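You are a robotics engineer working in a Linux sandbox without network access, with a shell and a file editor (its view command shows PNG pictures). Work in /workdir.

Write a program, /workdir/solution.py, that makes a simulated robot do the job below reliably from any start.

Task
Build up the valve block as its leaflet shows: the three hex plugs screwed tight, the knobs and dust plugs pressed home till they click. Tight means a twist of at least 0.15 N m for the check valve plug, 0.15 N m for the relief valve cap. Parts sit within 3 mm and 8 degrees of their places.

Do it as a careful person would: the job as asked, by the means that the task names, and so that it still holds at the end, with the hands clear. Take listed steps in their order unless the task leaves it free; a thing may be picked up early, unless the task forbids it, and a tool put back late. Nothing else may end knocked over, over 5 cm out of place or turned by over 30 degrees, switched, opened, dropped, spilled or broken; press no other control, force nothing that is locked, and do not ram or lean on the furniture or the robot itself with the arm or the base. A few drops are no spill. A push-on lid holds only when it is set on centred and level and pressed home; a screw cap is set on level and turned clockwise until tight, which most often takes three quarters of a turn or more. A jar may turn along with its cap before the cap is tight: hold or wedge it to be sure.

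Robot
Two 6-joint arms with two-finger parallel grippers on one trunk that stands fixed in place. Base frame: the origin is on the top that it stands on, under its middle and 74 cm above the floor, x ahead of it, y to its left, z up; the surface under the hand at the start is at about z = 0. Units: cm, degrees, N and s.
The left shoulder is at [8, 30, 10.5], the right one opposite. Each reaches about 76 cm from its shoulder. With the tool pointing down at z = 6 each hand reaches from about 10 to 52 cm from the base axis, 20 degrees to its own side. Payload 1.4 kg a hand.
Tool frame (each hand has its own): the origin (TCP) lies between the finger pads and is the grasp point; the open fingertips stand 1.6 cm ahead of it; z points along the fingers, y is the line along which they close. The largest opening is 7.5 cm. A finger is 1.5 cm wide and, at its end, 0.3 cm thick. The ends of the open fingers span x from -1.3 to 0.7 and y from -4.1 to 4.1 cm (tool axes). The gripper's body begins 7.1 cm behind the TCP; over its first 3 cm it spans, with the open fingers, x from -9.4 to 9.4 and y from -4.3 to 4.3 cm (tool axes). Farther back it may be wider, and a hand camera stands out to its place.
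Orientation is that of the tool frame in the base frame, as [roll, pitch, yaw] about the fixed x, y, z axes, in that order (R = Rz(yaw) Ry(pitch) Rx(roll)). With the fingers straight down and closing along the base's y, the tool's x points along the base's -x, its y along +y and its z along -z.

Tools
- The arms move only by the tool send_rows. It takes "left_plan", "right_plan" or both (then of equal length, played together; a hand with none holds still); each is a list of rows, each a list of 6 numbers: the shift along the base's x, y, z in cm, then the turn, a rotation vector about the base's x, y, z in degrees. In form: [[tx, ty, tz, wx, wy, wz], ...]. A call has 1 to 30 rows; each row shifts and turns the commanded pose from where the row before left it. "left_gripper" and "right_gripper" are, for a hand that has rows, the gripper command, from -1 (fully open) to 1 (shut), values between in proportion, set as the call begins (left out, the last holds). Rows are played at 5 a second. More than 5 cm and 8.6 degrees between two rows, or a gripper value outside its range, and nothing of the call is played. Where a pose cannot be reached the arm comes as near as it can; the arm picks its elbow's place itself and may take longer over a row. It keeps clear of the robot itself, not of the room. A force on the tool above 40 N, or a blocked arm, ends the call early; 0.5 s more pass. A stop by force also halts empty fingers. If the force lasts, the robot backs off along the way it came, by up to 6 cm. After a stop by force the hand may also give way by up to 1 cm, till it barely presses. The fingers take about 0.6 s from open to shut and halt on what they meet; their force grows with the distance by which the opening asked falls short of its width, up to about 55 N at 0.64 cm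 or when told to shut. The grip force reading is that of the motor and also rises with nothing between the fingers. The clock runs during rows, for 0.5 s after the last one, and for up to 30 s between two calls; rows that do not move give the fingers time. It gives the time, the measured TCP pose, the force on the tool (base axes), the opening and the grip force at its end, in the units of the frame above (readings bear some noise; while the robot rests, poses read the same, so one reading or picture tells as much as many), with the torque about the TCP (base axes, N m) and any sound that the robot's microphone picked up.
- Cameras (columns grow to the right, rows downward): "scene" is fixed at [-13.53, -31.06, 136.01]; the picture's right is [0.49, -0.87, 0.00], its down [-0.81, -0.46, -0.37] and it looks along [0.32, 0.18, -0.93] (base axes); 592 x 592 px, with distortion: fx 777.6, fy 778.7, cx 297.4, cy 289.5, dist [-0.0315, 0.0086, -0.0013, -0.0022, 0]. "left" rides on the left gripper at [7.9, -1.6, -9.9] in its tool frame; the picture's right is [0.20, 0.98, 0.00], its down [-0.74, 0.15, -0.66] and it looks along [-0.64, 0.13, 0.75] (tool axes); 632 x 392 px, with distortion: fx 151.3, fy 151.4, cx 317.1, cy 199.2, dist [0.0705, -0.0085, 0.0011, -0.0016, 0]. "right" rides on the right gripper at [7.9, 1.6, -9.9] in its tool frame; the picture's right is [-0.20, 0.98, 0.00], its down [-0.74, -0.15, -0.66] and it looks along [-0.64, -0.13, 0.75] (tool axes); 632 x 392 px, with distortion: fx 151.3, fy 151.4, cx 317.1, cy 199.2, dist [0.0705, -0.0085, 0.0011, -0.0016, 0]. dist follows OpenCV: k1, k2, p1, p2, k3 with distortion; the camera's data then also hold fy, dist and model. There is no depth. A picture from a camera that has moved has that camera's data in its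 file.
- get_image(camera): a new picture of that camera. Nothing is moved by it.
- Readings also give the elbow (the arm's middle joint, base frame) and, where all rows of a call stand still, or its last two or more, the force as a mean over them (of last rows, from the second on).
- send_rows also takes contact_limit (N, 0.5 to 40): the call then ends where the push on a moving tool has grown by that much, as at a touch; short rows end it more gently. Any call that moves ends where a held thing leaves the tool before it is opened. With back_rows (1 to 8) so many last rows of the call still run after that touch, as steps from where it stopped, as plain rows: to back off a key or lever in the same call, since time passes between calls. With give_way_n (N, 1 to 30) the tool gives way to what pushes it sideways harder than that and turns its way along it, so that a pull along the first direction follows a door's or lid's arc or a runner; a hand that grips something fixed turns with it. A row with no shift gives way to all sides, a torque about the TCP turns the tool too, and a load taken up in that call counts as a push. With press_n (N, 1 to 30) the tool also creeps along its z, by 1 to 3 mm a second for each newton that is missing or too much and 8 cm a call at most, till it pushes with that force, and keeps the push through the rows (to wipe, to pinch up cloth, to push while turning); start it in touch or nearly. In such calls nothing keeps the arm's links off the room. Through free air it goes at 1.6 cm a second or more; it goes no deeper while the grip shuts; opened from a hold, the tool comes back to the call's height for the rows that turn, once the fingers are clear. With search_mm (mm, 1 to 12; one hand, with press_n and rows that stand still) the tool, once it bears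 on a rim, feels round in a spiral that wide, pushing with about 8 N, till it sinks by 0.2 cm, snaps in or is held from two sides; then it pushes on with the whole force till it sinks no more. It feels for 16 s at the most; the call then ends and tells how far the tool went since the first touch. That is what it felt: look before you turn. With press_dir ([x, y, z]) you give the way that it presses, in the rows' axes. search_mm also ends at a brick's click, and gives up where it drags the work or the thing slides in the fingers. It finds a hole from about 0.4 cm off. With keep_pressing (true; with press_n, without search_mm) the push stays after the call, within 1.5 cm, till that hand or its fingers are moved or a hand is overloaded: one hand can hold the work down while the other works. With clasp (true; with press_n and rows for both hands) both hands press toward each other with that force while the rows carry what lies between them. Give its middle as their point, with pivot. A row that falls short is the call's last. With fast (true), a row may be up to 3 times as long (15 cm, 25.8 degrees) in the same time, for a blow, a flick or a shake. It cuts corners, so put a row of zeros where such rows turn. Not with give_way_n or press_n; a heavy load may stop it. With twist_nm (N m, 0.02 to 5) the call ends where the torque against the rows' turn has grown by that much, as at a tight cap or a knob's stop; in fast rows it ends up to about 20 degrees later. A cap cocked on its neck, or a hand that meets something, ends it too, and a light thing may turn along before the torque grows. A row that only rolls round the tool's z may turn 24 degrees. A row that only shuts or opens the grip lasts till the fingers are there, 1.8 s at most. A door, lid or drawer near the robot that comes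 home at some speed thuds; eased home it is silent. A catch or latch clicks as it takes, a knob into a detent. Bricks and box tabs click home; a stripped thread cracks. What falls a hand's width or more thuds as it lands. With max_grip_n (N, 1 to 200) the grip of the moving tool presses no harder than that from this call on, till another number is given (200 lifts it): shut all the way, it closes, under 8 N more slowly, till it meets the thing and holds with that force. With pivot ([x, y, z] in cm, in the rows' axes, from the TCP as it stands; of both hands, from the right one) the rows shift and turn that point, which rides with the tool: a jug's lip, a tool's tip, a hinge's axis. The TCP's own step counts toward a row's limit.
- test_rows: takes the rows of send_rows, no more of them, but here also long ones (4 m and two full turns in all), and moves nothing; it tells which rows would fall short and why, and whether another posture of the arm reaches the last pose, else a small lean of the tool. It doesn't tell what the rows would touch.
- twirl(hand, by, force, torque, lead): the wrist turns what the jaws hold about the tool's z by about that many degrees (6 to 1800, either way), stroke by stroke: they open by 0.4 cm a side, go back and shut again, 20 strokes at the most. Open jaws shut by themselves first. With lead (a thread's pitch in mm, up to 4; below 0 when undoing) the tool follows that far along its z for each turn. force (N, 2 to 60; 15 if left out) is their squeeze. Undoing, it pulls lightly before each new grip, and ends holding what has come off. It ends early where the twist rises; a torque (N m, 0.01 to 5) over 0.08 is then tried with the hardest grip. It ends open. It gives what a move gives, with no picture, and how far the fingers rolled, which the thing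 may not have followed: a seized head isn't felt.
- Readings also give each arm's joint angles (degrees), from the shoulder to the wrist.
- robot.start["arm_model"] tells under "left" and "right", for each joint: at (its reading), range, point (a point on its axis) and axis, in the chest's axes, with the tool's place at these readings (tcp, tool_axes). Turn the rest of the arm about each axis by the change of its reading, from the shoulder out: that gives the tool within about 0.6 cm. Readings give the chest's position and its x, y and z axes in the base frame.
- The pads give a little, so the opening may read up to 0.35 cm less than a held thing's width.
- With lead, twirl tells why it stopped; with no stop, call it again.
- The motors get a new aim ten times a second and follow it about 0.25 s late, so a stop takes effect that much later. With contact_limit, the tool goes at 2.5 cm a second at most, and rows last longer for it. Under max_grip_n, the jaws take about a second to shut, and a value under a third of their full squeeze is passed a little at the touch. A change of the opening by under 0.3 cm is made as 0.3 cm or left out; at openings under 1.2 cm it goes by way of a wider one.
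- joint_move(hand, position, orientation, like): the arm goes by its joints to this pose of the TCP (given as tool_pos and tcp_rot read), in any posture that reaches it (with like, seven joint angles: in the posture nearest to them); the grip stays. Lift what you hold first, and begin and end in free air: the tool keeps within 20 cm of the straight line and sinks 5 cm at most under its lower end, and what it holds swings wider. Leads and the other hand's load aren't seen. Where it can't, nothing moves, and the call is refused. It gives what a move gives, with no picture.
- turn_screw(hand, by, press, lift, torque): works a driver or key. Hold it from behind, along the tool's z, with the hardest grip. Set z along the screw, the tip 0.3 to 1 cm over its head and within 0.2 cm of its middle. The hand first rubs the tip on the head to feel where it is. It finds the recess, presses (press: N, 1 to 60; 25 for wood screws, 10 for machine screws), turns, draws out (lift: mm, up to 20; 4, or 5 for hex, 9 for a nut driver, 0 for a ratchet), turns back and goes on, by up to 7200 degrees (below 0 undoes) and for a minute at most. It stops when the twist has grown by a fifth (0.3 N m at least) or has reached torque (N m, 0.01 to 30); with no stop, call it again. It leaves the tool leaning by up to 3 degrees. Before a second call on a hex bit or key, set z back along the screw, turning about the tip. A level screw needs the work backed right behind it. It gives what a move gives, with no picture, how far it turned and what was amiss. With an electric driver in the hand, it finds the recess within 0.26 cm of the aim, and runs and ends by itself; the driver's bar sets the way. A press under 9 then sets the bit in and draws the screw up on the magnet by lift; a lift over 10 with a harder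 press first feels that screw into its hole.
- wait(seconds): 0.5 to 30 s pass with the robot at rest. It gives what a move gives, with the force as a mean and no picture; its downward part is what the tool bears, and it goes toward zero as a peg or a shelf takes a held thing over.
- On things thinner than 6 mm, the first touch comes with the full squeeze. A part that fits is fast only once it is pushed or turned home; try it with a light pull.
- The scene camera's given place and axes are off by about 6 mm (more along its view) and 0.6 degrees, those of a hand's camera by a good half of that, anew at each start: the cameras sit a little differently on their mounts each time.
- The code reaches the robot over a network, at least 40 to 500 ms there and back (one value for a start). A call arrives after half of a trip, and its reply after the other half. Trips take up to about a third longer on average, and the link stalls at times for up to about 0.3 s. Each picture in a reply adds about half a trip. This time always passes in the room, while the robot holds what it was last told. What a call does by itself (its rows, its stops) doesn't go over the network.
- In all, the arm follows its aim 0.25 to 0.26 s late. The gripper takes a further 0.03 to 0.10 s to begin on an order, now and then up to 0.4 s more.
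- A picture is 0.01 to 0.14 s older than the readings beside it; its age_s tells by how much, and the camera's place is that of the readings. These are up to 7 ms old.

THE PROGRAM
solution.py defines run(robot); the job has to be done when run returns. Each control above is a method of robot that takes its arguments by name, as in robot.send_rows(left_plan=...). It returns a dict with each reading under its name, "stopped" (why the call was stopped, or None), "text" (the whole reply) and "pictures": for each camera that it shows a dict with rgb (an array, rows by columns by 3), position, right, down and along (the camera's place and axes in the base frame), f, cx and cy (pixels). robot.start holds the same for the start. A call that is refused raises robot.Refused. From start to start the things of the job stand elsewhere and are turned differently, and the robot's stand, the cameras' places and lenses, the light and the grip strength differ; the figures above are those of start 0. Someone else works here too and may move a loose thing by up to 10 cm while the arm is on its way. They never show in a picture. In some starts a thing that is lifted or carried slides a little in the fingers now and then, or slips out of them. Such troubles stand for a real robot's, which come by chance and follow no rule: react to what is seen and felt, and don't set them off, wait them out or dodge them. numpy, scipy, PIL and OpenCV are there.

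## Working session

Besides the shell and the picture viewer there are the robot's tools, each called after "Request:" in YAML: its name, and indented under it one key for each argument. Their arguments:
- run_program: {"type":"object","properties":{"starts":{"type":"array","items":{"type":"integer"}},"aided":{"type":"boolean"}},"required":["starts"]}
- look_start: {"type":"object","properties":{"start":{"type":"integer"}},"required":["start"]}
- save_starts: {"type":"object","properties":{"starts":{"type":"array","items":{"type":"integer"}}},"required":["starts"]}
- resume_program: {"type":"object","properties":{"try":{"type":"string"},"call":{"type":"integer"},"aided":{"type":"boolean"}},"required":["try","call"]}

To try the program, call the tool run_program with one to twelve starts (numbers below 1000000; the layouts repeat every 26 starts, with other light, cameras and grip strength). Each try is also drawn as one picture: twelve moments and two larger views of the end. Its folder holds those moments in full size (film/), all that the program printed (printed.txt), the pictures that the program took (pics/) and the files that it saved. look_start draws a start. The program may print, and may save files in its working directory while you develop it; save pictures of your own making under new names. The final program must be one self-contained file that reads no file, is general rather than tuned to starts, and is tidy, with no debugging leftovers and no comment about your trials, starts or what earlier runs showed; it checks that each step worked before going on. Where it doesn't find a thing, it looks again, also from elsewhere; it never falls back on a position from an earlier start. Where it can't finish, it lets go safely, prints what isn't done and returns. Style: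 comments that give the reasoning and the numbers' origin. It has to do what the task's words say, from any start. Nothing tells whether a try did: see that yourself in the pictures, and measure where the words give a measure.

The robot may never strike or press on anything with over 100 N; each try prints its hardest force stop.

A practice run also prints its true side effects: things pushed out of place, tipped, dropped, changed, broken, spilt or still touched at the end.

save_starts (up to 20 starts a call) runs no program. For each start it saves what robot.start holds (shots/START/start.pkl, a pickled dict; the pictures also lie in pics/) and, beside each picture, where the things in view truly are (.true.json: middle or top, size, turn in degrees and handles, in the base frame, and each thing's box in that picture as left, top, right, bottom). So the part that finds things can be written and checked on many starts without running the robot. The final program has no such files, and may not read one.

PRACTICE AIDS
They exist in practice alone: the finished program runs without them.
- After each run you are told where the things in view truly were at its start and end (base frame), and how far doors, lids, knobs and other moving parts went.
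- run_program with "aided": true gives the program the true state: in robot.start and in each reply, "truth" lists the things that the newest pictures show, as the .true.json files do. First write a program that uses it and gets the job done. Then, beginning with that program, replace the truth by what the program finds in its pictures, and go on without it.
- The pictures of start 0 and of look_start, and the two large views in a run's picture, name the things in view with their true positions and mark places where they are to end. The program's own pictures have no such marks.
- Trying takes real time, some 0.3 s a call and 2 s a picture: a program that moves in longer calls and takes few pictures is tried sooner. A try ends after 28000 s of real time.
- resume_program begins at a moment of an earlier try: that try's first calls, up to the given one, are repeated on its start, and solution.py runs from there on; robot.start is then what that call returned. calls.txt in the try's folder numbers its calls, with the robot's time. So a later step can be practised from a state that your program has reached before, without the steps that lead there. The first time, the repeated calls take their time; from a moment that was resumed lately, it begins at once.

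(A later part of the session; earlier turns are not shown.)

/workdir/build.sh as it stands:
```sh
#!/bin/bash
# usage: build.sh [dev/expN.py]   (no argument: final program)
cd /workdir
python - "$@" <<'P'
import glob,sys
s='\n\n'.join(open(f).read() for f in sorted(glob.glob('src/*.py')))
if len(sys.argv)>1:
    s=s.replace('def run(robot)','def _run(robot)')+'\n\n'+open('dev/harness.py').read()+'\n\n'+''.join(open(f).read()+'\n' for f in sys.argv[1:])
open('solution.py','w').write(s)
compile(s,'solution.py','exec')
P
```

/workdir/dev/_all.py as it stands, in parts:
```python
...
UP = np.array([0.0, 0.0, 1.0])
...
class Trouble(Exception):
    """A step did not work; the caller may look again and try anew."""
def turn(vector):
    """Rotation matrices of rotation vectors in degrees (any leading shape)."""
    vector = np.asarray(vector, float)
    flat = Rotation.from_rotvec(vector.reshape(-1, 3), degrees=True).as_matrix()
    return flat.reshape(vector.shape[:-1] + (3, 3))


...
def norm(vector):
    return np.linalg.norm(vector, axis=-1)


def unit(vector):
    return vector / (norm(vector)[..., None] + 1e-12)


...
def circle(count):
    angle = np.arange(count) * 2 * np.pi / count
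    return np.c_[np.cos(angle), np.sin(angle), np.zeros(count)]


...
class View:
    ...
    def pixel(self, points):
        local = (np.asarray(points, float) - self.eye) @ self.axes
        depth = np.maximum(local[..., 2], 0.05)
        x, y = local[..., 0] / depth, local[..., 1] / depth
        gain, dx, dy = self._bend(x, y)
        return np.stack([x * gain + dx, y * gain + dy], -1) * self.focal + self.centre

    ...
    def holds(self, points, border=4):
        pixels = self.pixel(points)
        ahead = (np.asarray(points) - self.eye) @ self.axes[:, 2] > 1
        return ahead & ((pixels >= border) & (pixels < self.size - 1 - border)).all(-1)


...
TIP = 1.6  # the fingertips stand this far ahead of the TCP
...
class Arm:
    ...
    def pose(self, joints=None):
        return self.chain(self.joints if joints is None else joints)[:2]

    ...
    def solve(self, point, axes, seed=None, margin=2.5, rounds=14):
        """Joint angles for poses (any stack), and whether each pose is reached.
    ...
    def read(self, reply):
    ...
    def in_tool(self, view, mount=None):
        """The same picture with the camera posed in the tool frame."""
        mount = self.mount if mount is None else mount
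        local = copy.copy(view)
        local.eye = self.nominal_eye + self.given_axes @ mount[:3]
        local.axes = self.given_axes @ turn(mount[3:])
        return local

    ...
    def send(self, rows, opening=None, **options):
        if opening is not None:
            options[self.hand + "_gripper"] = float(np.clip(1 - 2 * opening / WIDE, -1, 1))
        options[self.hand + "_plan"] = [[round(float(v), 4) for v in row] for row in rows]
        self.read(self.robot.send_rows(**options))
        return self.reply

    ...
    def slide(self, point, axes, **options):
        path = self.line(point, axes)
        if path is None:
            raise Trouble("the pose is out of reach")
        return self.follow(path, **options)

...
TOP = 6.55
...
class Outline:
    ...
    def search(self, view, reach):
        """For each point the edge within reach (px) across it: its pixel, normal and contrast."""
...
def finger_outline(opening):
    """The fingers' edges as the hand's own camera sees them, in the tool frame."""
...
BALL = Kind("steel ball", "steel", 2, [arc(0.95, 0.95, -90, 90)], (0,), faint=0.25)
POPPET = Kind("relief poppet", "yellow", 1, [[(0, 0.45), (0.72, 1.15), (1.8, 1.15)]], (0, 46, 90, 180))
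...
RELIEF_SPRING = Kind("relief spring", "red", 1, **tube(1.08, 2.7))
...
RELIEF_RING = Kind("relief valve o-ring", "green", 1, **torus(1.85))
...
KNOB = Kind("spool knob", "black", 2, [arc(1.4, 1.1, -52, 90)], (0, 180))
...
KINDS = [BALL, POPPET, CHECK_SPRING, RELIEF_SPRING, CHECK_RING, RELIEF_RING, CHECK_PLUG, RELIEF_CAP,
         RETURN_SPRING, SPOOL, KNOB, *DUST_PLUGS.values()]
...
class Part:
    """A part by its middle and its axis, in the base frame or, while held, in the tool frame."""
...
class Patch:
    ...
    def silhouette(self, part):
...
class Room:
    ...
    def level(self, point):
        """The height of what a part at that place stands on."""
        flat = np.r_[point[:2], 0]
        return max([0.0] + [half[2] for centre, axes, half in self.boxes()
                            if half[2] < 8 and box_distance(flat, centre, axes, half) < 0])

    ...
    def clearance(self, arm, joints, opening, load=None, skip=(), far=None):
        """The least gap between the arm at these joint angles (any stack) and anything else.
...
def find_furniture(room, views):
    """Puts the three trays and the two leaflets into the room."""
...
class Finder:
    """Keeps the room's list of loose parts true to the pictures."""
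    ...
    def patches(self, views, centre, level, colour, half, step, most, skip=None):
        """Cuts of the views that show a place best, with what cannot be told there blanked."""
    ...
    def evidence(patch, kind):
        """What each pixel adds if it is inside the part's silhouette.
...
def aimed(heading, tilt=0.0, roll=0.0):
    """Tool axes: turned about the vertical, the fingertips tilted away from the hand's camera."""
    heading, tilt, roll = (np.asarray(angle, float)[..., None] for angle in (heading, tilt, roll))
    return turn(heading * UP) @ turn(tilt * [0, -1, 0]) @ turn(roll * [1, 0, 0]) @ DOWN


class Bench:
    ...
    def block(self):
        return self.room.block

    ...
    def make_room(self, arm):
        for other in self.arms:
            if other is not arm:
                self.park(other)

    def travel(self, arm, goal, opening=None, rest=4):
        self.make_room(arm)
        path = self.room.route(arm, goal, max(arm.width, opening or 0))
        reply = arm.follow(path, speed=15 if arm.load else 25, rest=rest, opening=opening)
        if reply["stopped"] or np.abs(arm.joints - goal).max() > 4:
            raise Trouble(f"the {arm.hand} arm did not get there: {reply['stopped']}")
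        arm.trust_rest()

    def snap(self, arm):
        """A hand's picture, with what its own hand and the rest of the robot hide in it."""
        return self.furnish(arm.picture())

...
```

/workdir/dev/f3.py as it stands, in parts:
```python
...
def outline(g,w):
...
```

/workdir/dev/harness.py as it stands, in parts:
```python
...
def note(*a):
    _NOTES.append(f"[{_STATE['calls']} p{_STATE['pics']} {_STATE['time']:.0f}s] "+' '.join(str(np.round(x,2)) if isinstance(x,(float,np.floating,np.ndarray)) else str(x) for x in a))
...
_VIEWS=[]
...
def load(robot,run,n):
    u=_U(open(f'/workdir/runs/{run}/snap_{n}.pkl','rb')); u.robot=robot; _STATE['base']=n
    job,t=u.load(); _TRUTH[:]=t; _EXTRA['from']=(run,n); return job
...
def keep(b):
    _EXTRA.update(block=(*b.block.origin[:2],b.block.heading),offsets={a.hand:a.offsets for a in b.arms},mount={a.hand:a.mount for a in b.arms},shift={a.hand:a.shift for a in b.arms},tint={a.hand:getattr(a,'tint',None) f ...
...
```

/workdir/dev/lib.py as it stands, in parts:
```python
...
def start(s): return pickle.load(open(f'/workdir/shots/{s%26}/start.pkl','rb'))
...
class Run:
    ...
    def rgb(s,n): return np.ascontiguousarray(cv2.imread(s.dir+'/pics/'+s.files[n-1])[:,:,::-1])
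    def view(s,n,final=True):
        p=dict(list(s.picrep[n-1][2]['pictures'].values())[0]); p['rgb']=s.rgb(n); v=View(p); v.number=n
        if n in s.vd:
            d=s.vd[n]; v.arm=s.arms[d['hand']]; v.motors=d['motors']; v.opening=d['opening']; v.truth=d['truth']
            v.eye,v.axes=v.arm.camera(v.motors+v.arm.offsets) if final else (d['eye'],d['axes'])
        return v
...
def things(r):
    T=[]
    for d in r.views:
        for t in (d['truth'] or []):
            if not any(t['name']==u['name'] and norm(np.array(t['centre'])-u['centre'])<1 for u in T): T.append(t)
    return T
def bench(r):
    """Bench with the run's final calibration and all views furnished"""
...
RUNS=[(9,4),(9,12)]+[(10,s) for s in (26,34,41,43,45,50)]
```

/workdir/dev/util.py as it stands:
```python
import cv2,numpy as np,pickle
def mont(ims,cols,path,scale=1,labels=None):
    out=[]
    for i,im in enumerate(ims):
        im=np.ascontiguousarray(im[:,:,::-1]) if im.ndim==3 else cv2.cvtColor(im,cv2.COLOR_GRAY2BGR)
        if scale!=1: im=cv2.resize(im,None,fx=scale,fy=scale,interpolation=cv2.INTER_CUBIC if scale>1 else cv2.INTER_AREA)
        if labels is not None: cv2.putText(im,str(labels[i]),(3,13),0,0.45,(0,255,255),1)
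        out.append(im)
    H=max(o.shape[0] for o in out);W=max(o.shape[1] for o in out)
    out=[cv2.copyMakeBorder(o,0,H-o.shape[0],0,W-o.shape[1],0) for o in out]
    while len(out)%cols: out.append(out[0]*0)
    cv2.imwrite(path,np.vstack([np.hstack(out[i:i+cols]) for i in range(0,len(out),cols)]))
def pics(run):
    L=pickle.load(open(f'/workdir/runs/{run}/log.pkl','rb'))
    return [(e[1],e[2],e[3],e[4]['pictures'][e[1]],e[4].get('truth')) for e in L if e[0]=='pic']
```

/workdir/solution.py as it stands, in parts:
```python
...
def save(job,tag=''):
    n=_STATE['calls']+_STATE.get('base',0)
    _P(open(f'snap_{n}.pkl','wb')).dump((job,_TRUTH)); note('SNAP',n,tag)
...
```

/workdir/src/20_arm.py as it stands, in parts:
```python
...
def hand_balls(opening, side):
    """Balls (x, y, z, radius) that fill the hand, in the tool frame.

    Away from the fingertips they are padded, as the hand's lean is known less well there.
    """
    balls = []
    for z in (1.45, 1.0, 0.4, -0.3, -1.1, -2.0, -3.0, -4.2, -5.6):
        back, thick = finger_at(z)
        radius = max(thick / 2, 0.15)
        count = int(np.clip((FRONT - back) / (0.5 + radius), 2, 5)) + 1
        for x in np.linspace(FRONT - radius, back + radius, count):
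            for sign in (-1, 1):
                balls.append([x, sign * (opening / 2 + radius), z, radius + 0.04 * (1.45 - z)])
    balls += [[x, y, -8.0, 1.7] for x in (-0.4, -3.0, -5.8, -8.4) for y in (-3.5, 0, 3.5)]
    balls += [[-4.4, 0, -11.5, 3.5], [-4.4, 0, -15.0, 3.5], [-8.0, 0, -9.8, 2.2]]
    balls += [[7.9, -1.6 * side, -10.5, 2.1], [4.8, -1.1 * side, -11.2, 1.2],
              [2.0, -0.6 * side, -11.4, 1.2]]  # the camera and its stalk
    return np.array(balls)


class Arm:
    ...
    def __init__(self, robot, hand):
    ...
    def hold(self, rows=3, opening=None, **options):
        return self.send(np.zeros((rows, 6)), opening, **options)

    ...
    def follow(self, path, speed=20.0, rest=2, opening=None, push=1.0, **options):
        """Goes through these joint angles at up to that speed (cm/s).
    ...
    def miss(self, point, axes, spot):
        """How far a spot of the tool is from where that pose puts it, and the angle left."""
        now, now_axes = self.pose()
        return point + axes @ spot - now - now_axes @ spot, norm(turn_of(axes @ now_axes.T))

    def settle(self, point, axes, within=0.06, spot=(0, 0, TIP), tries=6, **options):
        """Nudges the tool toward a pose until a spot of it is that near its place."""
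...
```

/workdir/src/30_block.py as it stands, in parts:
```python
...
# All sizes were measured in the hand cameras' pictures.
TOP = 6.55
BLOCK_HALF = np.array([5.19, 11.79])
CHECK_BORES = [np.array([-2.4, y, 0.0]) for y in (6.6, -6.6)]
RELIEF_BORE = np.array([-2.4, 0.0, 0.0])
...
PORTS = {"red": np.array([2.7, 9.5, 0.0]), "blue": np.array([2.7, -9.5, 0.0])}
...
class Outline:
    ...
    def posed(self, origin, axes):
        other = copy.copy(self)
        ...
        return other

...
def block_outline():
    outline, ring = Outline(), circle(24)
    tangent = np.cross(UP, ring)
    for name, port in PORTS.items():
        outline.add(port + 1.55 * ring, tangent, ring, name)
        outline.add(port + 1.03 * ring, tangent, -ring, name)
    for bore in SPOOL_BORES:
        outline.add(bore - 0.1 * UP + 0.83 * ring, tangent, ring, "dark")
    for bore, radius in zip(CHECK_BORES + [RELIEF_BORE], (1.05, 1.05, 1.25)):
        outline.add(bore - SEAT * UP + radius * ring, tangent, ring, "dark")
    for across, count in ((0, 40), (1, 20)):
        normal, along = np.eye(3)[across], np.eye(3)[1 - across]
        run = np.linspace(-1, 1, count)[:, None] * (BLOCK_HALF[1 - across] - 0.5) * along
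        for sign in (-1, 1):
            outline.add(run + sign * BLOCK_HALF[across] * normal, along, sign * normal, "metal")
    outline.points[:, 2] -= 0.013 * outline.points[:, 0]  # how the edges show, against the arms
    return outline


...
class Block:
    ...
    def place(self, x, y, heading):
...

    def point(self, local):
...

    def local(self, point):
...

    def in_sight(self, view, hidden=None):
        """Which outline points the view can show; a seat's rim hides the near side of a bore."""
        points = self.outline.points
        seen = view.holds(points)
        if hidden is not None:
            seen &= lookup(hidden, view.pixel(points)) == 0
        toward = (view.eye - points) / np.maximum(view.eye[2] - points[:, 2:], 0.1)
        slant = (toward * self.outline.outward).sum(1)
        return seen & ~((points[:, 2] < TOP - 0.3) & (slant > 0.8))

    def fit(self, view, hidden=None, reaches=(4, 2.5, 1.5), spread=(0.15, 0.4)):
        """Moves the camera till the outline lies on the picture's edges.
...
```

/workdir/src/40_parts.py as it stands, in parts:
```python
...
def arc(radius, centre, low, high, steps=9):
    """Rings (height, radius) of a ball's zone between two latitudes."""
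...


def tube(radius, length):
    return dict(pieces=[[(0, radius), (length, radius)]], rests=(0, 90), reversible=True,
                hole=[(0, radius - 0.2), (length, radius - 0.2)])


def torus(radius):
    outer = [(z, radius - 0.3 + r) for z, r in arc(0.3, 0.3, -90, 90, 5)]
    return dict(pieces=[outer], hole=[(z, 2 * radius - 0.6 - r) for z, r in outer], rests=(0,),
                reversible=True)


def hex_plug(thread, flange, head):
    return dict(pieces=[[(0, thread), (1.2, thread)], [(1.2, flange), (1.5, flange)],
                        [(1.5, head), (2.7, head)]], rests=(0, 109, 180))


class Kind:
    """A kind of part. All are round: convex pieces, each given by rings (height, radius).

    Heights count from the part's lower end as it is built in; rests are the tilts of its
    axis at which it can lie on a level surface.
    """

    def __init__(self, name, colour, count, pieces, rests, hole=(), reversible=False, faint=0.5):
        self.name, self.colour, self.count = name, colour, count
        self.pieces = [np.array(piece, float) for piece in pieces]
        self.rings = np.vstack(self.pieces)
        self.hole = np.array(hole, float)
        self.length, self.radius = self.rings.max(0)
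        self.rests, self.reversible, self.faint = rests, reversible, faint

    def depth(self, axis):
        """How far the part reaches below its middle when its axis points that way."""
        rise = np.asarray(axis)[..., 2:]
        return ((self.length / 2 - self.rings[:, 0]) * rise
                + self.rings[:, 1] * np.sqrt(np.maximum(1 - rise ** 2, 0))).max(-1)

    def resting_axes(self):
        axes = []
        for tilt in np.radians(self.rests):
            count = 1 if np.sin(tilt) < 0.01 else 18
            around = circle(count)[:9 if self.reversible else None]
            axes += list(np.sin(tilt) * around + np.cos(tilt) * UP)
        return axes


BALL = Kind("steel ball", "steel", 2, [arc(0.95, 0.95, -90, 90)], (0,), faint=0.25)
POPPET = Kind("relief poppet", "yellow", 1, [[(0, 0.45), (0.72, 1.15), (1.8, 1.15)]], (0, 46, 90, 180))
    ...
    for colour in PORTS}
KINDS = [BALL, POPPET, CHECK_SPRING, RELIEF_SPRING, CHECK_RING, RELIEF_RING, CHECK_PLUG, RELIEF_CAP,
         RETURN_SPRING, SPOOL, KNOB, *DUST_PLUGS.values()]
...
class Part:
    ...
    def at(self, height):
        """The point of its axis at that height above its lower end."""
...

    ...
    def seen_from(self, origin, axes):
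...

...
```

View /workdir/v/a.png

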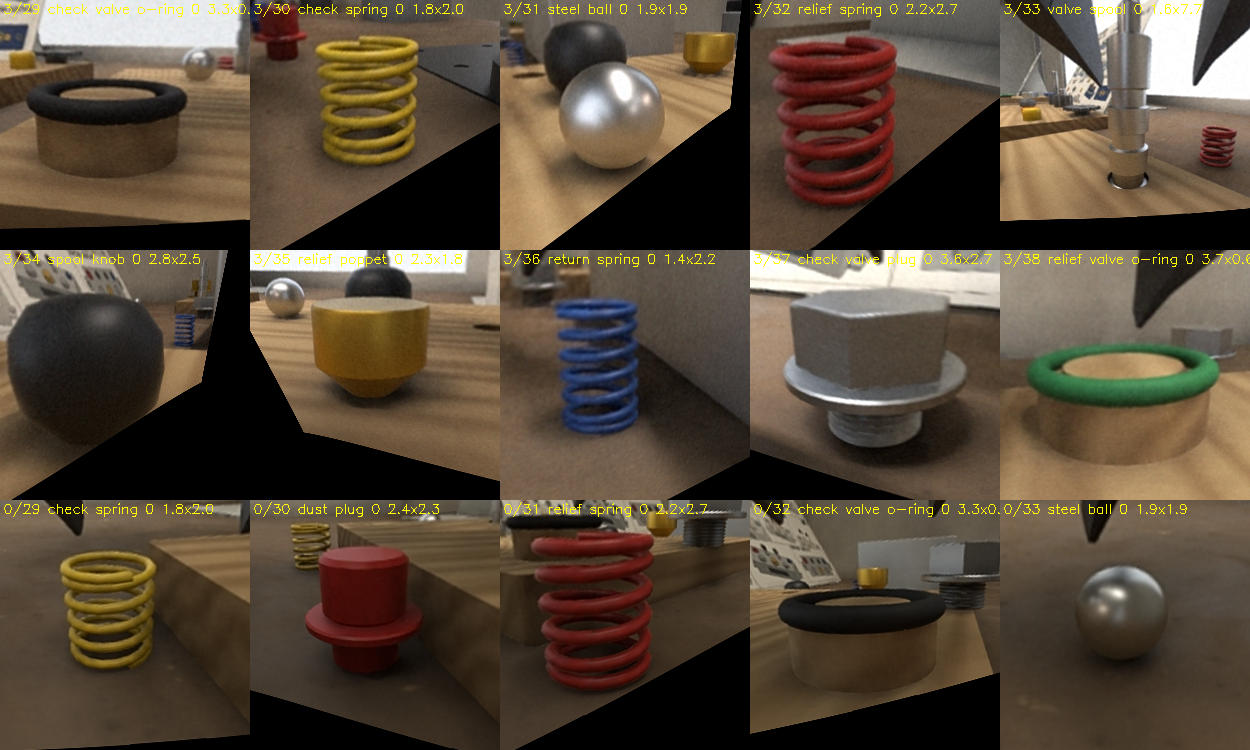

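View /workdir/v/b.png

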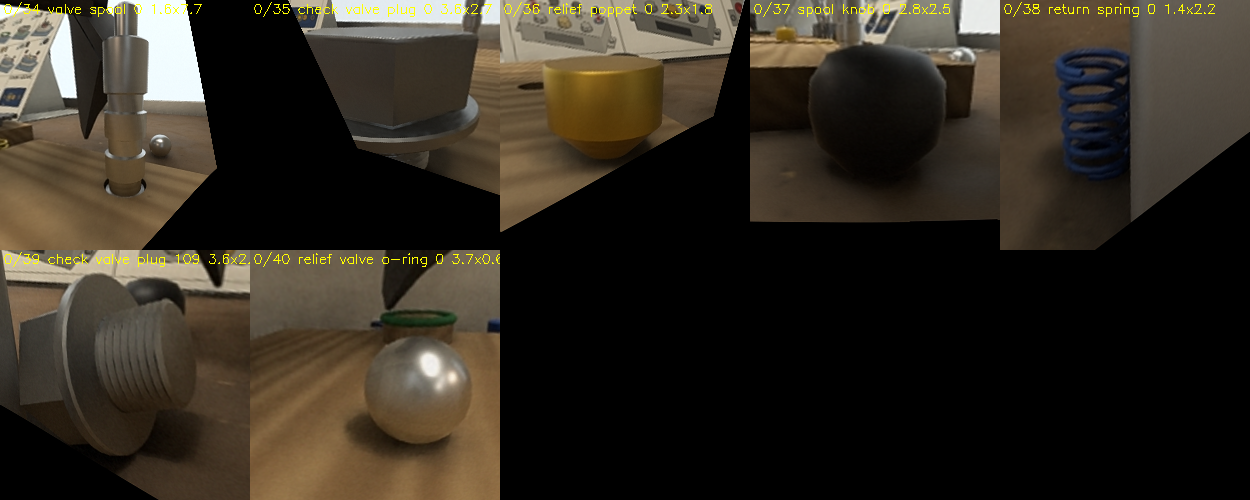

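```bash
cd /workdir/dev; cat > a.py <<'P'
from lib import *
ims=[];L=[]
def rect(v,c,z0,hw,hh,S=100):
    f=unit((c-v.eye)*[1,1,0]); x=np.cross(f,UP); gx=np.arange(-hw,hw,1/S); gz=np.arange(hh,-0.7,-1/S)
    P=np.r_[c[:2],z0]+gx[None,:,None]*x+gz[:,None,None]*UP; px=v.pixel(P).astype(np.float32)
    im=cv2.remap(v.rgb,px[...,0],px[...,1],cv2.INTER_CUBIC); im=(255*(im/255.)**0.7).astype(np.uint8)
    for z in np.arange(-.5,hh,.5):
        for xx in np.arange(-2,2.01,.5): cv2.circle(im,(int((xx+hw)*S),int((hh-z)*S)),1+(z==0)+(xx==0),(0,255,255),-1)
    return im
for rn,ns in [((11,3),(29,34,35,37)),((11,0),(30,37))]:
    r=Run(rn)
    for n,t,c in r.extra['close']:
        if n in ns:
            v=r.view(n); e=v.eye-c
            ims.append(rect(v,c,t['foot_top_z'][0],2.1,3.3)); L.append(f"{n} el {np.degrees(np.arcsin(e[2]/norm(e))):.0f} d {norm(e):.1f}")
mont(ims,3,'../v/a.png',1,L)
P
python a.py
```

```text
(no output)
```

View /workdir/v/a.png

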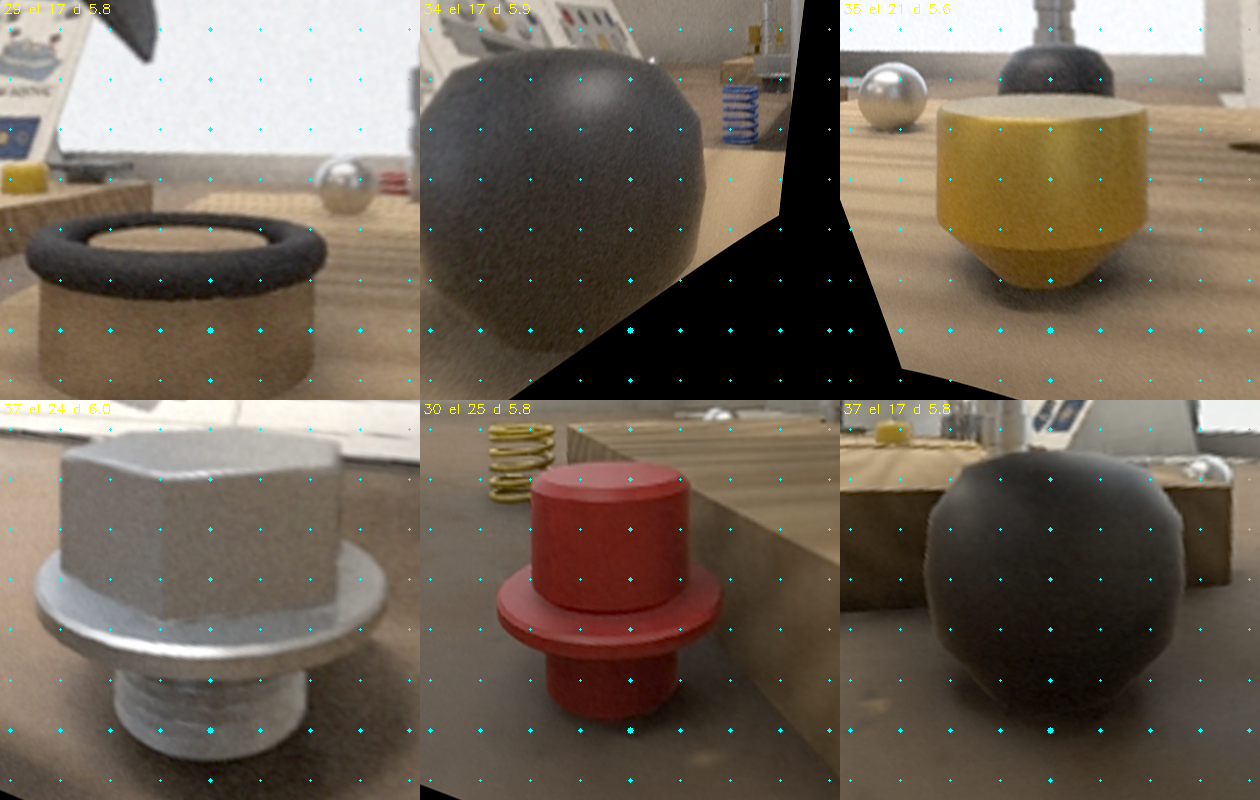

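```bash
cd /workdir/dev; cat > a.py <<'P'
from lib import *
ims=[];L=[]
for rn,ns in [((11,3),(34,35)),((11,0),(30,37))]:
    r=Run(rn); off=r.block.origin-[26.3,0,TOP]; print(off,{h:(a.offsets,a.shift,a.mount) for h,a in r.arms.items()})
    for n in ns:
        v=r.view(n); im=v.rgb.copy(); print(n,v.motors,v.eye)
        for t in v.truth:
            c=np.array(t['centre'])+off
            if v.holds(c): cv2.drawMarker(im,tuple(np.round(v.pixel(c)).astype(int)),(0,255,255),0,7)
        P=r.block.outline.points
        for p in v.pixel(P[v.holds(P)]): cv2.circle(im,tuple(np.round(p).astype(int)),0,(255,0,255),-1)
        o=finger_outline(v.opening)
        for p in v.arm.in_tool(v).pixel(o.points): cv2.circle(im,tuple(np.round(p).astype(int)),0,(0,255,0),-1)
        ims.append(im); L.append(n)
mont(ims,2,'../v/a.png',1,L)
P
python a.py
```

```text
[-0.24 -0.27  0.  ] {'left': (array([ 0.36, -0.1 ,  0.02, -3.57,  2.39, -3.24]), array([-1.46, -0.57,  0.5 ]), array([ 0.15,  0.11, -0.13, -0.11, -0.39, -0.24])), 'right': (array([0.52, 0.13, 0.7 , 2.4 , 2.02, 0.67]), array([1.22, 0.12, 0.4 ]), array([-0.16, -0.14,  0.27,  0.14,  0.36, -0.13]))}
34 [ -0.64  -6.25 144.79 -11.56  62.45 -16.5 ] [29.83 29.29  4.8 ]
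35 [ 22.96 -29.87 162.04 -12.31  86.85   4.28] [20.43 20.65  4.73]
[-0.22 -0.28  0.  ] {'left': (array([ 0.05,  0.39, -0.03,  0.05, -0.08, -4.53]), array([ 0.14, -0.33,  0.48]), array([ 0.58, -0.04,  0.56, -0.09,  0.01,  0.39])), 'right': (array([ 0.31,  0.06,  0.48, -0.25,  1.51,  7.25]), array([-0.09, -0.26,  0.31]), array([-0.35,  0.09, -0.19, -0.16,  0.19, -0.1 ]))}
30 [-20.19 -13.99 147.17  17.49  41.3  -53.32] [25.25 37.74  3.6 ]
37 [ 38.22  27.15 100.05  63.7  155.76 106.09] [35.87  8.42  2.98]
```

View /workdir/v/a.png

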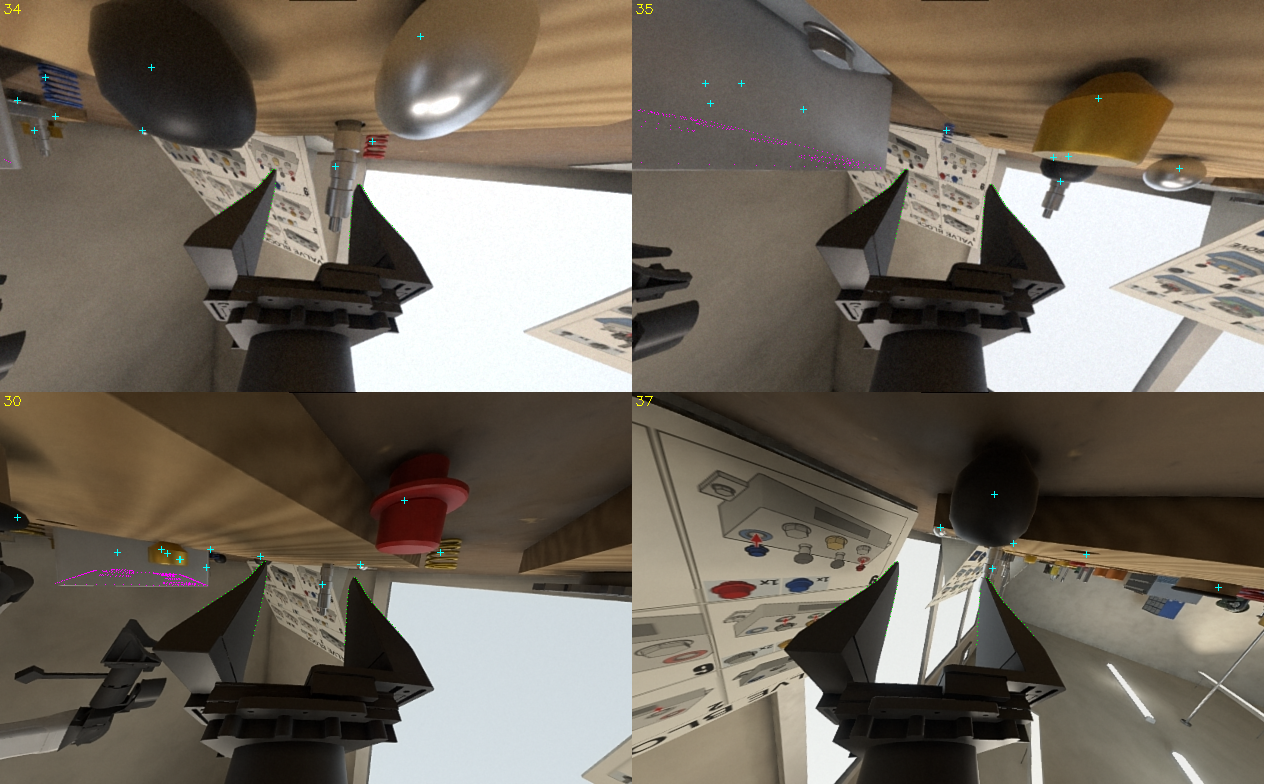

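```bash
cd /workdir; grep SNAP runs/011_start*/notes.txt; cat >> dev/harness.py <<'P'
def true_room(b):
    """fills the room's parts from the saved truth (axes of lying parts from the finder)"""
    old=b.room.parts; b.room.parts=[]
    for t in _TRUTH:
        c=np.array(t['centre']); near=min(old,key=lambda p:norm(p.centre-c))
        ks=[k for k in KINDS if k.name.endswith(t['name'])]
        k=near.kind if near.kind in ks else ks[0]
        b.room.parts.append(Part(k,c,UP if t['tilt']<5 or k is BALL else near.axis))
P
cat > dev/e3.py <<'P'
def _main(robot):
    s=3 if abs(robot.start['time']-T3)<1 else 0
    b=load(robot,f'011_start{s}',N[s]); true_room(b)
    try:
        for arm in b.arms[::-1]:
            sd=arm.side
            for x,y in [(14,12*sd),(26.2,0.0),(40,6*sd),(45,30*sd),(31,27*sd),(22,42*sd),(44,-4*sd)]:
                lv=b.room.level([x,y,0]); b.make_room(arm)
                P=np.array([[x+dx,y+dy,lv+TIP+1.0] for dx in (0,1.5,-1.5) for dy in (0,2,-2)]) if lv<6 else np.array([[x,y,lv+TIP+1.0]])
                best=None
                for tilt in (0,15,30):
                  for p in P:
                    if abs(b.room.level(p+[1,1,0])-lv)+abs(b.room.level(p-[1,1,0])-lv)>0: continue
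                    out=np.degrees(np.arctan2(*(p-arm.base)[1::-1]))
                    A=aimed(out,tilt); q,ok=arm.solve(np.array([p,p+3*UP,p-2.5*UP]),A)
                    if ok.all() and b.room.clearance(arm,q[0],0)>0.6 and best is None: best=p,A,q
                if best is None: note('none',x,y); continue
                p,A,q=best
                try:
                    b.travel(arm,q[1],0.0); arm.slide(p,A,speed=5,rest=3); out=[]
                    for dz in (0.6,0.4,0.4,0.5,0.6):
                        r=arm.send([[0,0,-dz/2,0,0,0]]*2+[[0]*6]*3); pp,AA=arm.pose()
                        out.append(round(float((pp+AA@[0.1,0,TIP])[2]-lv),2)); out.append(round(r[arm.hand+'_wrist_force'][2],1))
                    arm.command=arm.solve(arm.pose(arm.command)[0]-2.5*UP,arm.pose(arm.command)[1],arm.command,margin=-5)[0]
                    note(arm.hand,p[:2],lv,'tilt',round(float(np.degrees(np.arccos(-A[2,2])))),out)
                    arm.slide(p+3*UP,A,speed=8,rest=1)
                except Trouble as e: note(e)
    finally: keep(b)
P
python - <<'P'
import re
n={s:re.search(r'\[(\d+) p\d+ (\d+)s\] SNAP',open(f'/workdir/runs/011_start{s}/notes.txt').read()).groups() for s in (0,3)}
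print(n)
open('/workdir/dev/e3.py','a').write(f"N={{0:{n[0][0]},3:{n[3][0]}}}; T3={n[3][1]}\n")
P
sed -n 55,63p runs/011_start3/calls.txt; ./build.sh dev/e3.py
```

```text
runs/011_start0/notes.txt:[60 p28 123s] SNAP 60 survey
runs/011_start3/notes.txt:[64 p28 129s] SNAP 64 survey
{0: ('60', '123'), 3: ('64', '129')}
55 114.1 s send_rows
56 114.2 s get_image
57 117.7 s send_rows
58 117.8 s get_image
59 121.4 s send_rows
60 121.5 s get_image
61 125.0 s send_rows
62 125.1 s get_image
63 128.6 s send_rows
```

```bash
cd /workdir; sed -i '/^N={0/d; /s=3 if abs/d' dev/e3.py; sed -i "s/b=load(robot,f'011_start{s}',N\[s\])/b=load(robot,*RESUME)/" dev/e3.py
cat > res.sh <<'P'
#!/bin/bash
# usage: res.sh dev/eN.py run call   (build for resume_program)
cd /workdir; ./build.sh $1; echo "RESUME=('$2',$3)" >> solution.py
P
chmod +x res.sh; ./res.sh dev/e3.py 011_start3 64
```

```text
(no output)
```

Request:
resume_program:
  try: "011_start3"
  call: 64

```text
start 3: the program ran to its end; ended at 288 s after 81 calls; force stops 0; side effects: none; picture: runs/012_start3/film.png
truly, at the start (base frame, cm): steel ball middle [33.1, 29.5, 2.8], turned 54.0 degrees; check spring middle [13.4, 30.5, 1.0], turned -95.0 degrees; check valve o-ring middle [20.8, 30.7, 2.9], turned -84.0 degrees; return spring middle [41.0, 12.7, 1.1], turned 79.0 degrees; valve spool middle [38.7, 26.5, 4.5], turned -84.0 degrees; steel ball middle [48.9, -26.3, 1.0], turned -39.0 degrees; check spring middle [40.7, -38.2, 1.0], turned -169.0 degrees; check valve o-ring middle [19.1, -31.6, 2.9], turned -93.0 degrees; return spring middle [33.6, 6.7, 1.1], turned -5.0 degrees; valve spool middle [36.8, -26.4, 4.5], turned -93.0 degrees; relief poppet middle [25.7, 22.5, 2.7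], turned 32.0 degrees; relief spring middle [47.1, 27.1, 1.4], turned -50.0 degrees; relief valve o-ring middle [30.7, -32.3, 2.9], turned -93.0 degrees; check valve plug middle [34.5, -12.4, 1.4], turned 74.0 degrees; spool knob middle [32.1, 24.3, 3.1], turned 170.0 degrees; check valve plug middle [24.3, -40.5, 1.4], turned -85.0 degrees
truly, at the end (base frame, cm): steel ball middle [33.0, 29.5, 2.8], turned 54.0 degrees; check spring middle [13.4, 30.5, 1.0], turned -95.0 degrees; check valve o-ring middle [20.8, 30.7, 2.9], turned -84.0 degrees; return spring middle [41.0, 12.7, 1.1], turned 79.0 degrees; valve spool middle [38.8, 26.5, 4.5], turned -84.0 degrees; steel ball middle [48.9, -26.3, 1.0], turned -39.0 degrees; check spring middle [40.7, -38.2, 1.0], turned -169.0 degrees; check valve o-ring middle [19.1, -31.6, 2.9], turned -93.0 degrees; return spring middle [35.5, 0.8, 1.1], turned -5.0 degrees; valve spool middle [36.9, -26.3, 4.5], turned -93.0 degrees; relief poppet middle [25.7, 22.5, 2.7], turned 32.0 degrees; relief spring middle [47.1, 27.1, 1.4], turned -50.0 degrees; relief valve o-ring middle [30.7, -32.3, 2.9], turned -93.0 degrees; check valve plug middle [34.5, -12.4, 1.4], turned 74.0 degrees; spool knob middle [32.2, 24.3, 3.1], turned 170.0 degrees; check valve plug middle [24.3, -40.5, 1.4], turned -85.0 degrees
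calls 81 pics 0 cpu 5
```

```bash
cd /workdir; cat runs/012_start3/notes.txt
```

```text
[7 p0 144s] right [ 14. -12.] 0.0 tilt 0 [0.4, 5.8, 0.38, 9.3, 0.37, 13.9, 0.34, 17.7, 0.31, 24.1]
[15 p0 159s] right [26.2  0. ] 6.55 tilt 0 [0.35, 1.9, 0.19, 4.5, 0.17, 8.6, 0.14, 10.5, 0.07, 13.2]
[23 p0 174s] right [40. -6.] 0.0 tilt 15 [0.65, 0.9, 0.29, 0.7, 0.22, 6.6, 0.17, 9.6, 0.15, 13.4]
[31 p0 192s] right [ 45. -30.] 0.0 tilt 0 [0.6, 1.7, 0.24, 0.7, 0.18, 6.1, 0.12, 8.9, 0.06, 12.3]
[39 p0 206s] right [ 31. -27.] 1.8 tilt 15 [0.36, 2.1, 0.32, 7.9, 0.29, 11.5, 0.25, 15.6, 0.18, 21.4]
[40 p0 208s] none 22 -42
[40 p0 208s] none 44 4
[48 p0 226s] left [14. 12.] 0.0 tilt 0 [0.44, 6.6, 0.43, 9.3, 0.41, 14.2, 0.39, 19.2, 0.37, 25.3]
[56 p0 240s] left [26.2  0. ] 6.55 tilt 15 [0.49, 1.3, 0.35, 6.3, 0.35, 9.3, 0.32, 12.0, 0.28, 16.4]
[64 p0 255s] left [40.  4.] 0.0 tilt 15 [0.56, 0.9, 0.42, 5.1, 0.4, 8.2, 0.37, 10.9, 0.35, 14.0]
[72 p0 272s] left [45. 30.] 0.0 tilt 0 [0.62, 0.8, 0.34, 4.3, 0.32, 7.1, 0.29, 10.5, 0.28, 12.9]
[80 p0 287s] left [31. 27.] 1.8 tilt 15 [0.48, 4.8, 0.47, 9.9, 0.45, 11.9, 0.44, 17.4, 0.43, 23.7]
[81 p0 288s] none 22 42
[81 p0 288s] none 44 -4
```

```bash
cd /workdir/dev; cat > a.py <<'P'
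from lib import *
for rn in RUNS+[(11,3),(11,0)]:
    r=Run(rn); b=bench(r); V=[v for v in b.views if v.opening>7][:24]; find_furniture(b.room,V); F=Finder(b.room)
    out=[]
    for arm in b.arms:
        A=[];B=[]
        for t in things(r):
            k={'relief poppet':POPPET,'relief spring':RELIEF_SPRING,'relief valve o-ring':RELIEF_RING,'spool knob':KNOB}.get(t['name'])
            if k is None or t['tilt']>3: continue
            c=np.array(t['centre'],float); c[2]=t['foot_top_z'][0]+k.length/2; part=Part(k,c)
            for p in F.patches([v for v in V if v.arm is arm],c,b.room.level(c),k.colour,3.2,0.06,9):
                sh=p.silhouette(part)
                if (sh*(1-p.known)).sum()>0.03*sh.sum() or p.range>28: continue
                g=cv2.matchTemplate(F.evidence(p,k),sh[16:-16,16:-16],cv2.TM_CCORR); g=cv2.GaussianBlur(g,(0,0),1.5)
                j,i=np.unravel_index(g.argmax(),g.shape)
                if g.max()<0.4*sh.sum()*p.step**2*.5: continue
                A+=list(p.plane); B+=[(i-16)*.06,(j-16)*.06]
        if len(B)>8:
            A=np.array(A);B=np.array(B); x=least_squares(lambda x:A@x-B,np.zeros(3),loss='soft_l1',f_scale=.1).x
            out.append(f"{arm.hand[0]} n{len(B)//2} {x} res {np.median(abs(A@x-B)):.2f} shiftz {arm.shift[2]:.2f}")
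    print(rn,r.block.origin[:2],out)
P
python a.py
```

```text
(9, 4) [ 26.04 -30.14] ['l n5 [ 0.25 -0.05  0.  ] res 0.01 shiftz 0.15']
(9, 12) [ 26.16 -10.3 ] ['r n7 [ 0.05 -0.12 -0.04] res 0.11 shiftz 0.32']
(10, 26) [26.05 -0.24] ['l n5 [-0.04 -0.18  0.36] res 0.07 shiftz 0.52', 'r n6 [-0.21 -0.14  0.04] res 0.05 shiftz 0.58']
(10, 34) [ 26.16 -10.14] []
(10, 41) [ 25.98 -10.22] ['r n5 [-0.12 -0.02  0.06] res 0.03 shiftz 0.37']
(10, 43) [26.26 -0.17] ['l n6 [0.17 0.02 0.27] res 0.11 shiftz 0.27', 'r n5 [-0.25  0.01  0.17] res 0.14 shiftz -0.16']
(10, 45) [26.19 -0.14] ['l n9 [0.04 0.16 0.01] res 0.05 shiftz 0.04', 'r n5 [-0.06  0.06  0.33] res 0.09 shiftz 0.57']
(10, 50) [26.13 -5.3 ] ['r n6 [-0.17 -0.13  0.23] res 0.09 shiftz 0.80']
(11, 3) [26.06 -0.27] ['l n9 [-0.    0.02  0.18] res 0.07 shiftz 0.50', 'r n6 [-0.02 -0.09  0.14] res 0.09 shiftz 0.40']
(11, 0) [26.08 -0.28] ['l n11 [ 0.09 -0.11  0.18] res 0.04 shiftz 0.48', 'r n5 [-0.24 -0.13  0.04] res 0.05 shiftz 0.31']
```

```bash
cd /workdir && python - <<'P'
s=open('src/30_block.py').read()
s=s.replace("TOP = 6.55","TOP = 6.5")
s=s.replace("outline.points[:, 2] -= 0.013 * outline.points[:, 0]  # how the edges show, against the arms",
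"outline.points[:, 2] -= 0.1 + 0.013 * outline.points[:, 0]  # where the edges' middles show")
s=s.replace("(points[:, 2] < TOP - 0.3)","(points[:, 2] < TOP - 0.4)")
open('src/30_block.py','w').write(s)
s=open('src/20_arm.py').read()
s=s.replace("for z in (1.45, 1.0, 0.4,","for z in (TIP, 1.1, 0.4,").replace("radius + 0.04 * (1.45 - z)","radius + 0.04 * (TIP - z)")
s=s.replace("""    Away from the fingertips they are padded, as the hand's lean is known less well there.""",
"""    The fingertips touch 0.15 cm before they seem to. Away from them the balls are padded, as
    the hand's lean is known less well there.""")
open('src/20_arm.py','w').write(s)
s=open('src/40_parts.py').read()
a=s.index("def hex_plug"); b=s.index("class Kind")
s=s[:a]+'''def hex_plug(thread, flange, head):
    return dict(pieces=[[(0, thread), (1.15, thread)], [(1.15, flange), (1.35, flange)],
                        [(1.35, head), (2.7, head)]], rests=(0, 109, 180), hold=2.15)


'''+s[b:]
s=s.replace("def __init__(self, name, colour, count, pieces, rests, hole=(), reversible=False, faint=0.5):","def __init__(self, name, colour, count, pieces, rests, hold, hole=(), reversible=False,\n                 faint=0.5):")
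s=s.replace("""        self.rests, self.reversible, self.faint = rests, reversible, faint
""","""        self.rests, self.reversible, self.faint = rests, reversible, faint
        self.hold = hold
        self.width = 2 * max(np.interp(hold, *piece.T, left=0, right=0) for piece in self.pieces)
""")
s=s.replace("""    axis at which it can lie on a level surface.""","""    axis at which it can lie on a level surface; hold is the height at which the pads take it.""")
s=s.replace("rests=(0, 90), reversible=True,","rests=(0, 90), reversible=True,\n                hold=length - 0.35,")
s=s.replace("rests=(0,),\n                reversible=True)","rests=(0,),\n                hold=0.3, reversible=True)")
a=s.index("BALL = Kind"); b=s.index("KINDS = [")
s=s[:a]+'''BALL = Kind("steel ball", "steel", 2, [arc(0.95, 0.95, -90, 90)], (0,), 1.0, faint=0.25)
POPPET = Kind("relief poppet", "yellow", 1, [[(0, 0.38), (0.6, 1.15), (1.8, 1.15)]],
              (0, 50, 90, 180), 1.5)
CHECK_SPRING = Kind("check spring", "yellow", 2, **tube(0.9, 2.0))
RELIEF_SPRING = Kind("relief spring", "red", 1, **tube(1.1, 2.7))
CHECK_RING = Kind("check valve o-ring", "black", 2, **torus(1.65))
RELIEF_RING = Kind("relief valve o-ring", "green", 1, **torus(1.85))
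CHECK_PLUG = Kind("check valve plug", "steel", 2, **hex_plug(0.95, 1.8, 1.45), faint=0.4)
RELIEF_CAP = Kind("relief valve cap", "yellow", 1, **hex_plug(1.15, 2.0, 1.65))
RETURN_SPRING = Kind("return spring", "blue", 2, **tube(0.7, 2.2))
SPOOL = Kind("valve spool", "steel", 2, [[(0, 0.78), (6.5, 0.78)], [(6.5, 0.38), (7.7, 0.38)]],
             (0, 90), 5.9, faint=0.22)
KNOB = Kind("spool knob", "black", 2, [
    [(0, 0.68), (0.6, 1.2), (1.3, 1.4), (1.9, 1.33), (2.35, 1.0), (2.5, 0.55)]], (0, 52, 180), 1.4)
DUST_PLUGS = {
    colour: Kind(f"{colour} dust plug", colour, 1, [
        [(0, 0.72), (0.85, 0.72)], [(0.85, 1.2), (1.0, 1.2)], [(1.0, 0.84), (2.3, 0.84)]],
        (0, 60, 105, 180), 1.8)
    for colour in PORTS}
'''+s[b:]
open('src/40_parts.py','w').write(s)
P
cat > src/70_handle.py <<'P'
# ---------------------------------------------------------------------------------------------
# Taking a part and bringing it to a place
# ---------------------------------------------------------------------------------------------


def tool_axes(axis, leans, spins):
    """Tool axes that close across a part's axis: leaning about the tool's y, spun about the part."""
    closing = np.cross(UP, axis) if abs(axis[2]) < 0.999 else np.cross(axis, [1.0, 0, 0])
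    closing = unit(closing)
    frame = np.array([np.cross(axis, closing), closing, -axis]).T
    leans, spins = (np.asarray(angle, float)[..., None] for angle in (leans, spins))
    return turn(spins * axis) @ frame @ turn(leans * [0, 1, 0])


def held_at(kind, lean, bite):
    """A part in the tool frame, with the fingertips that far past the middle of the grip."""
    axis = turn([0, -lean, 0]) @ [0, 0, -1]
    return Part(kind, [0, 0, TIP - bite] + (kind.length / 2 - kind.hold) * axis, axis)


class Handler(Bench):
    def usable(self, arm, points, axes, opening, skip, rise=3.0):
        """Joint angles at tool poses and straight above them, and the least gap on the way."""
        gaps = np.full(len(points), -9.0)
        joints = np.zeros((len(points), 2, 6))
        steep = (axes[:, 2, 2] < -0.25) & (np.abs(axes[:, 2, 1]) < 0.4)
        if steep.any():
            low, reached = arm.solve(points[steep], axes[steep])
            high, above = arm.solve(points[steep] + rise * UP, axes[steep], low)
            joints[steep] = np.stack([low, high], 1)
            steep[steep] = reached & above
        if steep.any():
            way = np.concatenate([joints[steep], joints[steep].mean(1, keepdims=True)], 1)
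            gaps[steep] = self.room.clearance(arm, way, opening, skip=skip).min(1)
        return joints, gaps

    def put_poses(self, arm, held, target):
        """The postures that bring a held part to a target pose, spun about its axis."""
        lean = np.degrees(np.arctan2(held.axis[0], -held.axis[2]))
        axes = tool_axes(target.axis, lean, np.arange(0, 360, 10))
        points = target.centre - axes @ held.centre
        joints, gaps = self.usable(arm, points, axes, held.kind.width + 0.6, [target])
        return points, axes, joints, gaps

    def plan_grip(self, part, target, bite=0.5):
        best = (np.inf,)
        opening = part.kind.width + 1.6
        for arm in self.able:
            for lean in (0, -15, 15, -30, 30):
                held = held_at(part.kind, lean, bite)
                axes = tool_axes(part.axis, lean, np.arange(0, 360, 10))
                points = part.centre - axes @ held.centre
                joints, gaps = self.usable(arm, points, axes, opening, [part])
                if gaps.max() < 0.1:
                    continue
                _, _, ends, put_gaps = self.put_poses(arm, held, target)
                if put_gaps.max() < -0.1:
                    continue
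                cost = np.where(gaps < 0.1, np.inf, abs(lean) / 15 - np.minimum(gaps, 0.6)
                                + np.abs(joints[:, 0, 5]) / 100 + np.abs(joints[:, 0, 4] - 90) / 60
                                + norm(part.centre - arm.base) / 30)
                i = cost.argmin()
                if cost[i] < best[0]:
                    best = (cost[i], arm, points[i], axes[i], joints[i], held, opening)
        if len(best) == 1:
            raise Trouble(f"no way to take the {part.kind.name}")
        return best[1:]
P
cat > dev/e4.py <<'P'
def truth_of(v,name):
    return [(t['centre'],t['tilt']) for t in _VIEWS[-1]['truth'] if t['name'] in name]
def near_truth(p,name):
    T=[t for t in _VIEWS[-1]['truth'] if name.endswith(t['name'])]
    return min(T,key=lambda t:norm(p-t['centre'])) if T else None
def take(b,part,target,grip=20,bite=.5):
    arm,p,A,q,held,op=b.plan_grip(part,target,bite)
    b.travel(arm,q[1],op); v=b.snap(arm); t=near_truth(part.centre,part.kind.name)
    if t and norm(part.centre-t['centre'])>0.5:
        note('moved'); part.centre=np.array(t['centre']); return take(b,part,target,grip,bite)
    arm.slide(p+0.6*UP,A,speed=6,rest=3); ok=arm.settle(p,A,0.08)
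    note('take',part.kind.name,arm.hand,held.axis,ok,arm.miss(p,A,[0,0,TIP]))
    held=part.seen_from(*arm.pose()); r=arm.hold(7,0.0,max_grip_n=grip); note('  width',arm.width,r[arm.hand+'_grasp_force'],held.centre)
    held.centre[1]=0; arm.load=held; b.room.parts.remove(part)
    arm.follow(q[1:],speed=6,rest=2); v=b.snap(arm); t=near_truth(part.centre,part.kind.name)
    if t: note('  in hand truth',(np.array(t['centre'])-arm.pose()[0])@arm.pose()[1],t['tilt'],arm.width)
    return arm
def hover(b,arm,target,up=1.0):
    P,A,Q,g=b.put_poses(arm,arm.load,target)
    cost=np.where(g<-0.1,np.inf,np.abs(Q[:,0,5])/60+np.abs(Q[:,0,4]-90)/40+norm(Q[:,1]-arm.joints)/300); i=cost.argmin()
    p,A=P[i],A[i]; q,ok=arm.solve(p+(up+1.5)*UP,A,Q[i,1]); b.travel(arm,q)
    arm.slide(p+(up+0.4)*UP,A,speed=6,rest=3); v=b.snap(arm); f,n,sh=b.block.fit(v,v.hidden)
    tip=arm.pose()[0]+arm.pose()[1]@[0,0,TIP]; err=f.eye+f.axes@v.axes.T@(tip-v.eye)-tip
    ok=arm.settle(p+up*UP-err,A,0.05); note('  hover',n,sh,'err',err,ok,arm.miss(p+up*UP-err,A,[0,0,TIP]))
    return p-err,A
def low(b,arm): return b.block.local(arm.load.posed(*arm.pose()).at(0))
def let_go(b,arm,extra=1.0):
    k=arm.load.kind; arm.hold(4,arm.width+extra,max_grip_n=200); arm.load=None; p,A=arm.pose(); arm.slide(p+4*UP,A,speed=6,rest=2)
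    v=b.snap(arm); t=near_truth(p,k.name); note('  truth after',None if t is None else (b.block.local(t['centre']),t['tilt'],t['foot_top_z']))
def drop_in(b,kind,bore,end,up,grip=20,bite=.5):
    part=min((p for p in b.room.parts if p.kind is kind),key=lambda p:norm(p.centre-b.block.origin))
    target=Part(kind,b.block.point(bore)+(end+kind.length/2)*UP)
    arm=take(b,part,target,grip,bite); p,A=hover(b,arm,target,up)
    r=arm.slide(p,A,speed=2,rest=3); note('  down',low(b,arm)-bore,r[arm.hand+'_wrist_force'],arm.width); b.snap(arm)
    return arm,p,A
def _main(robot):
    b=load(robot,*RESUME); b.__class__=Handler; b.block.place(*b.block.origin[:2],b.block.heading); true_room(b)
    for a in b.arms: a.shift=a.shift-0.15*UP
    try:
        for kind,bore,end,up in [(BALL,CHECK_BORES[0],-0.2,0.6),(BALL,CHECK_BORES[1],-0.2,0.6),(POPPET,RELIEF_BORE,-0.8,0.9),
                (CHECK_SPRING,CHECK_BORES[0],-0.95,1.1),(CHECK_SPRING,CHECK_BORES[1],-0.95,1.1),(RELIEF_SPRING,RELIEF_BORE,-1.5,1.6)]:
            try:
                arm,p,A=drop_in(b,kind,bore,end,up); let_go(b,arm); save(b,kind.name)
            except Trouble as e: note('TROUBLE',kind.name,e)
    finally: keep(b)
P
./res.sh dev/e4.py 011_start3 64
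```

```text
(no output)
```

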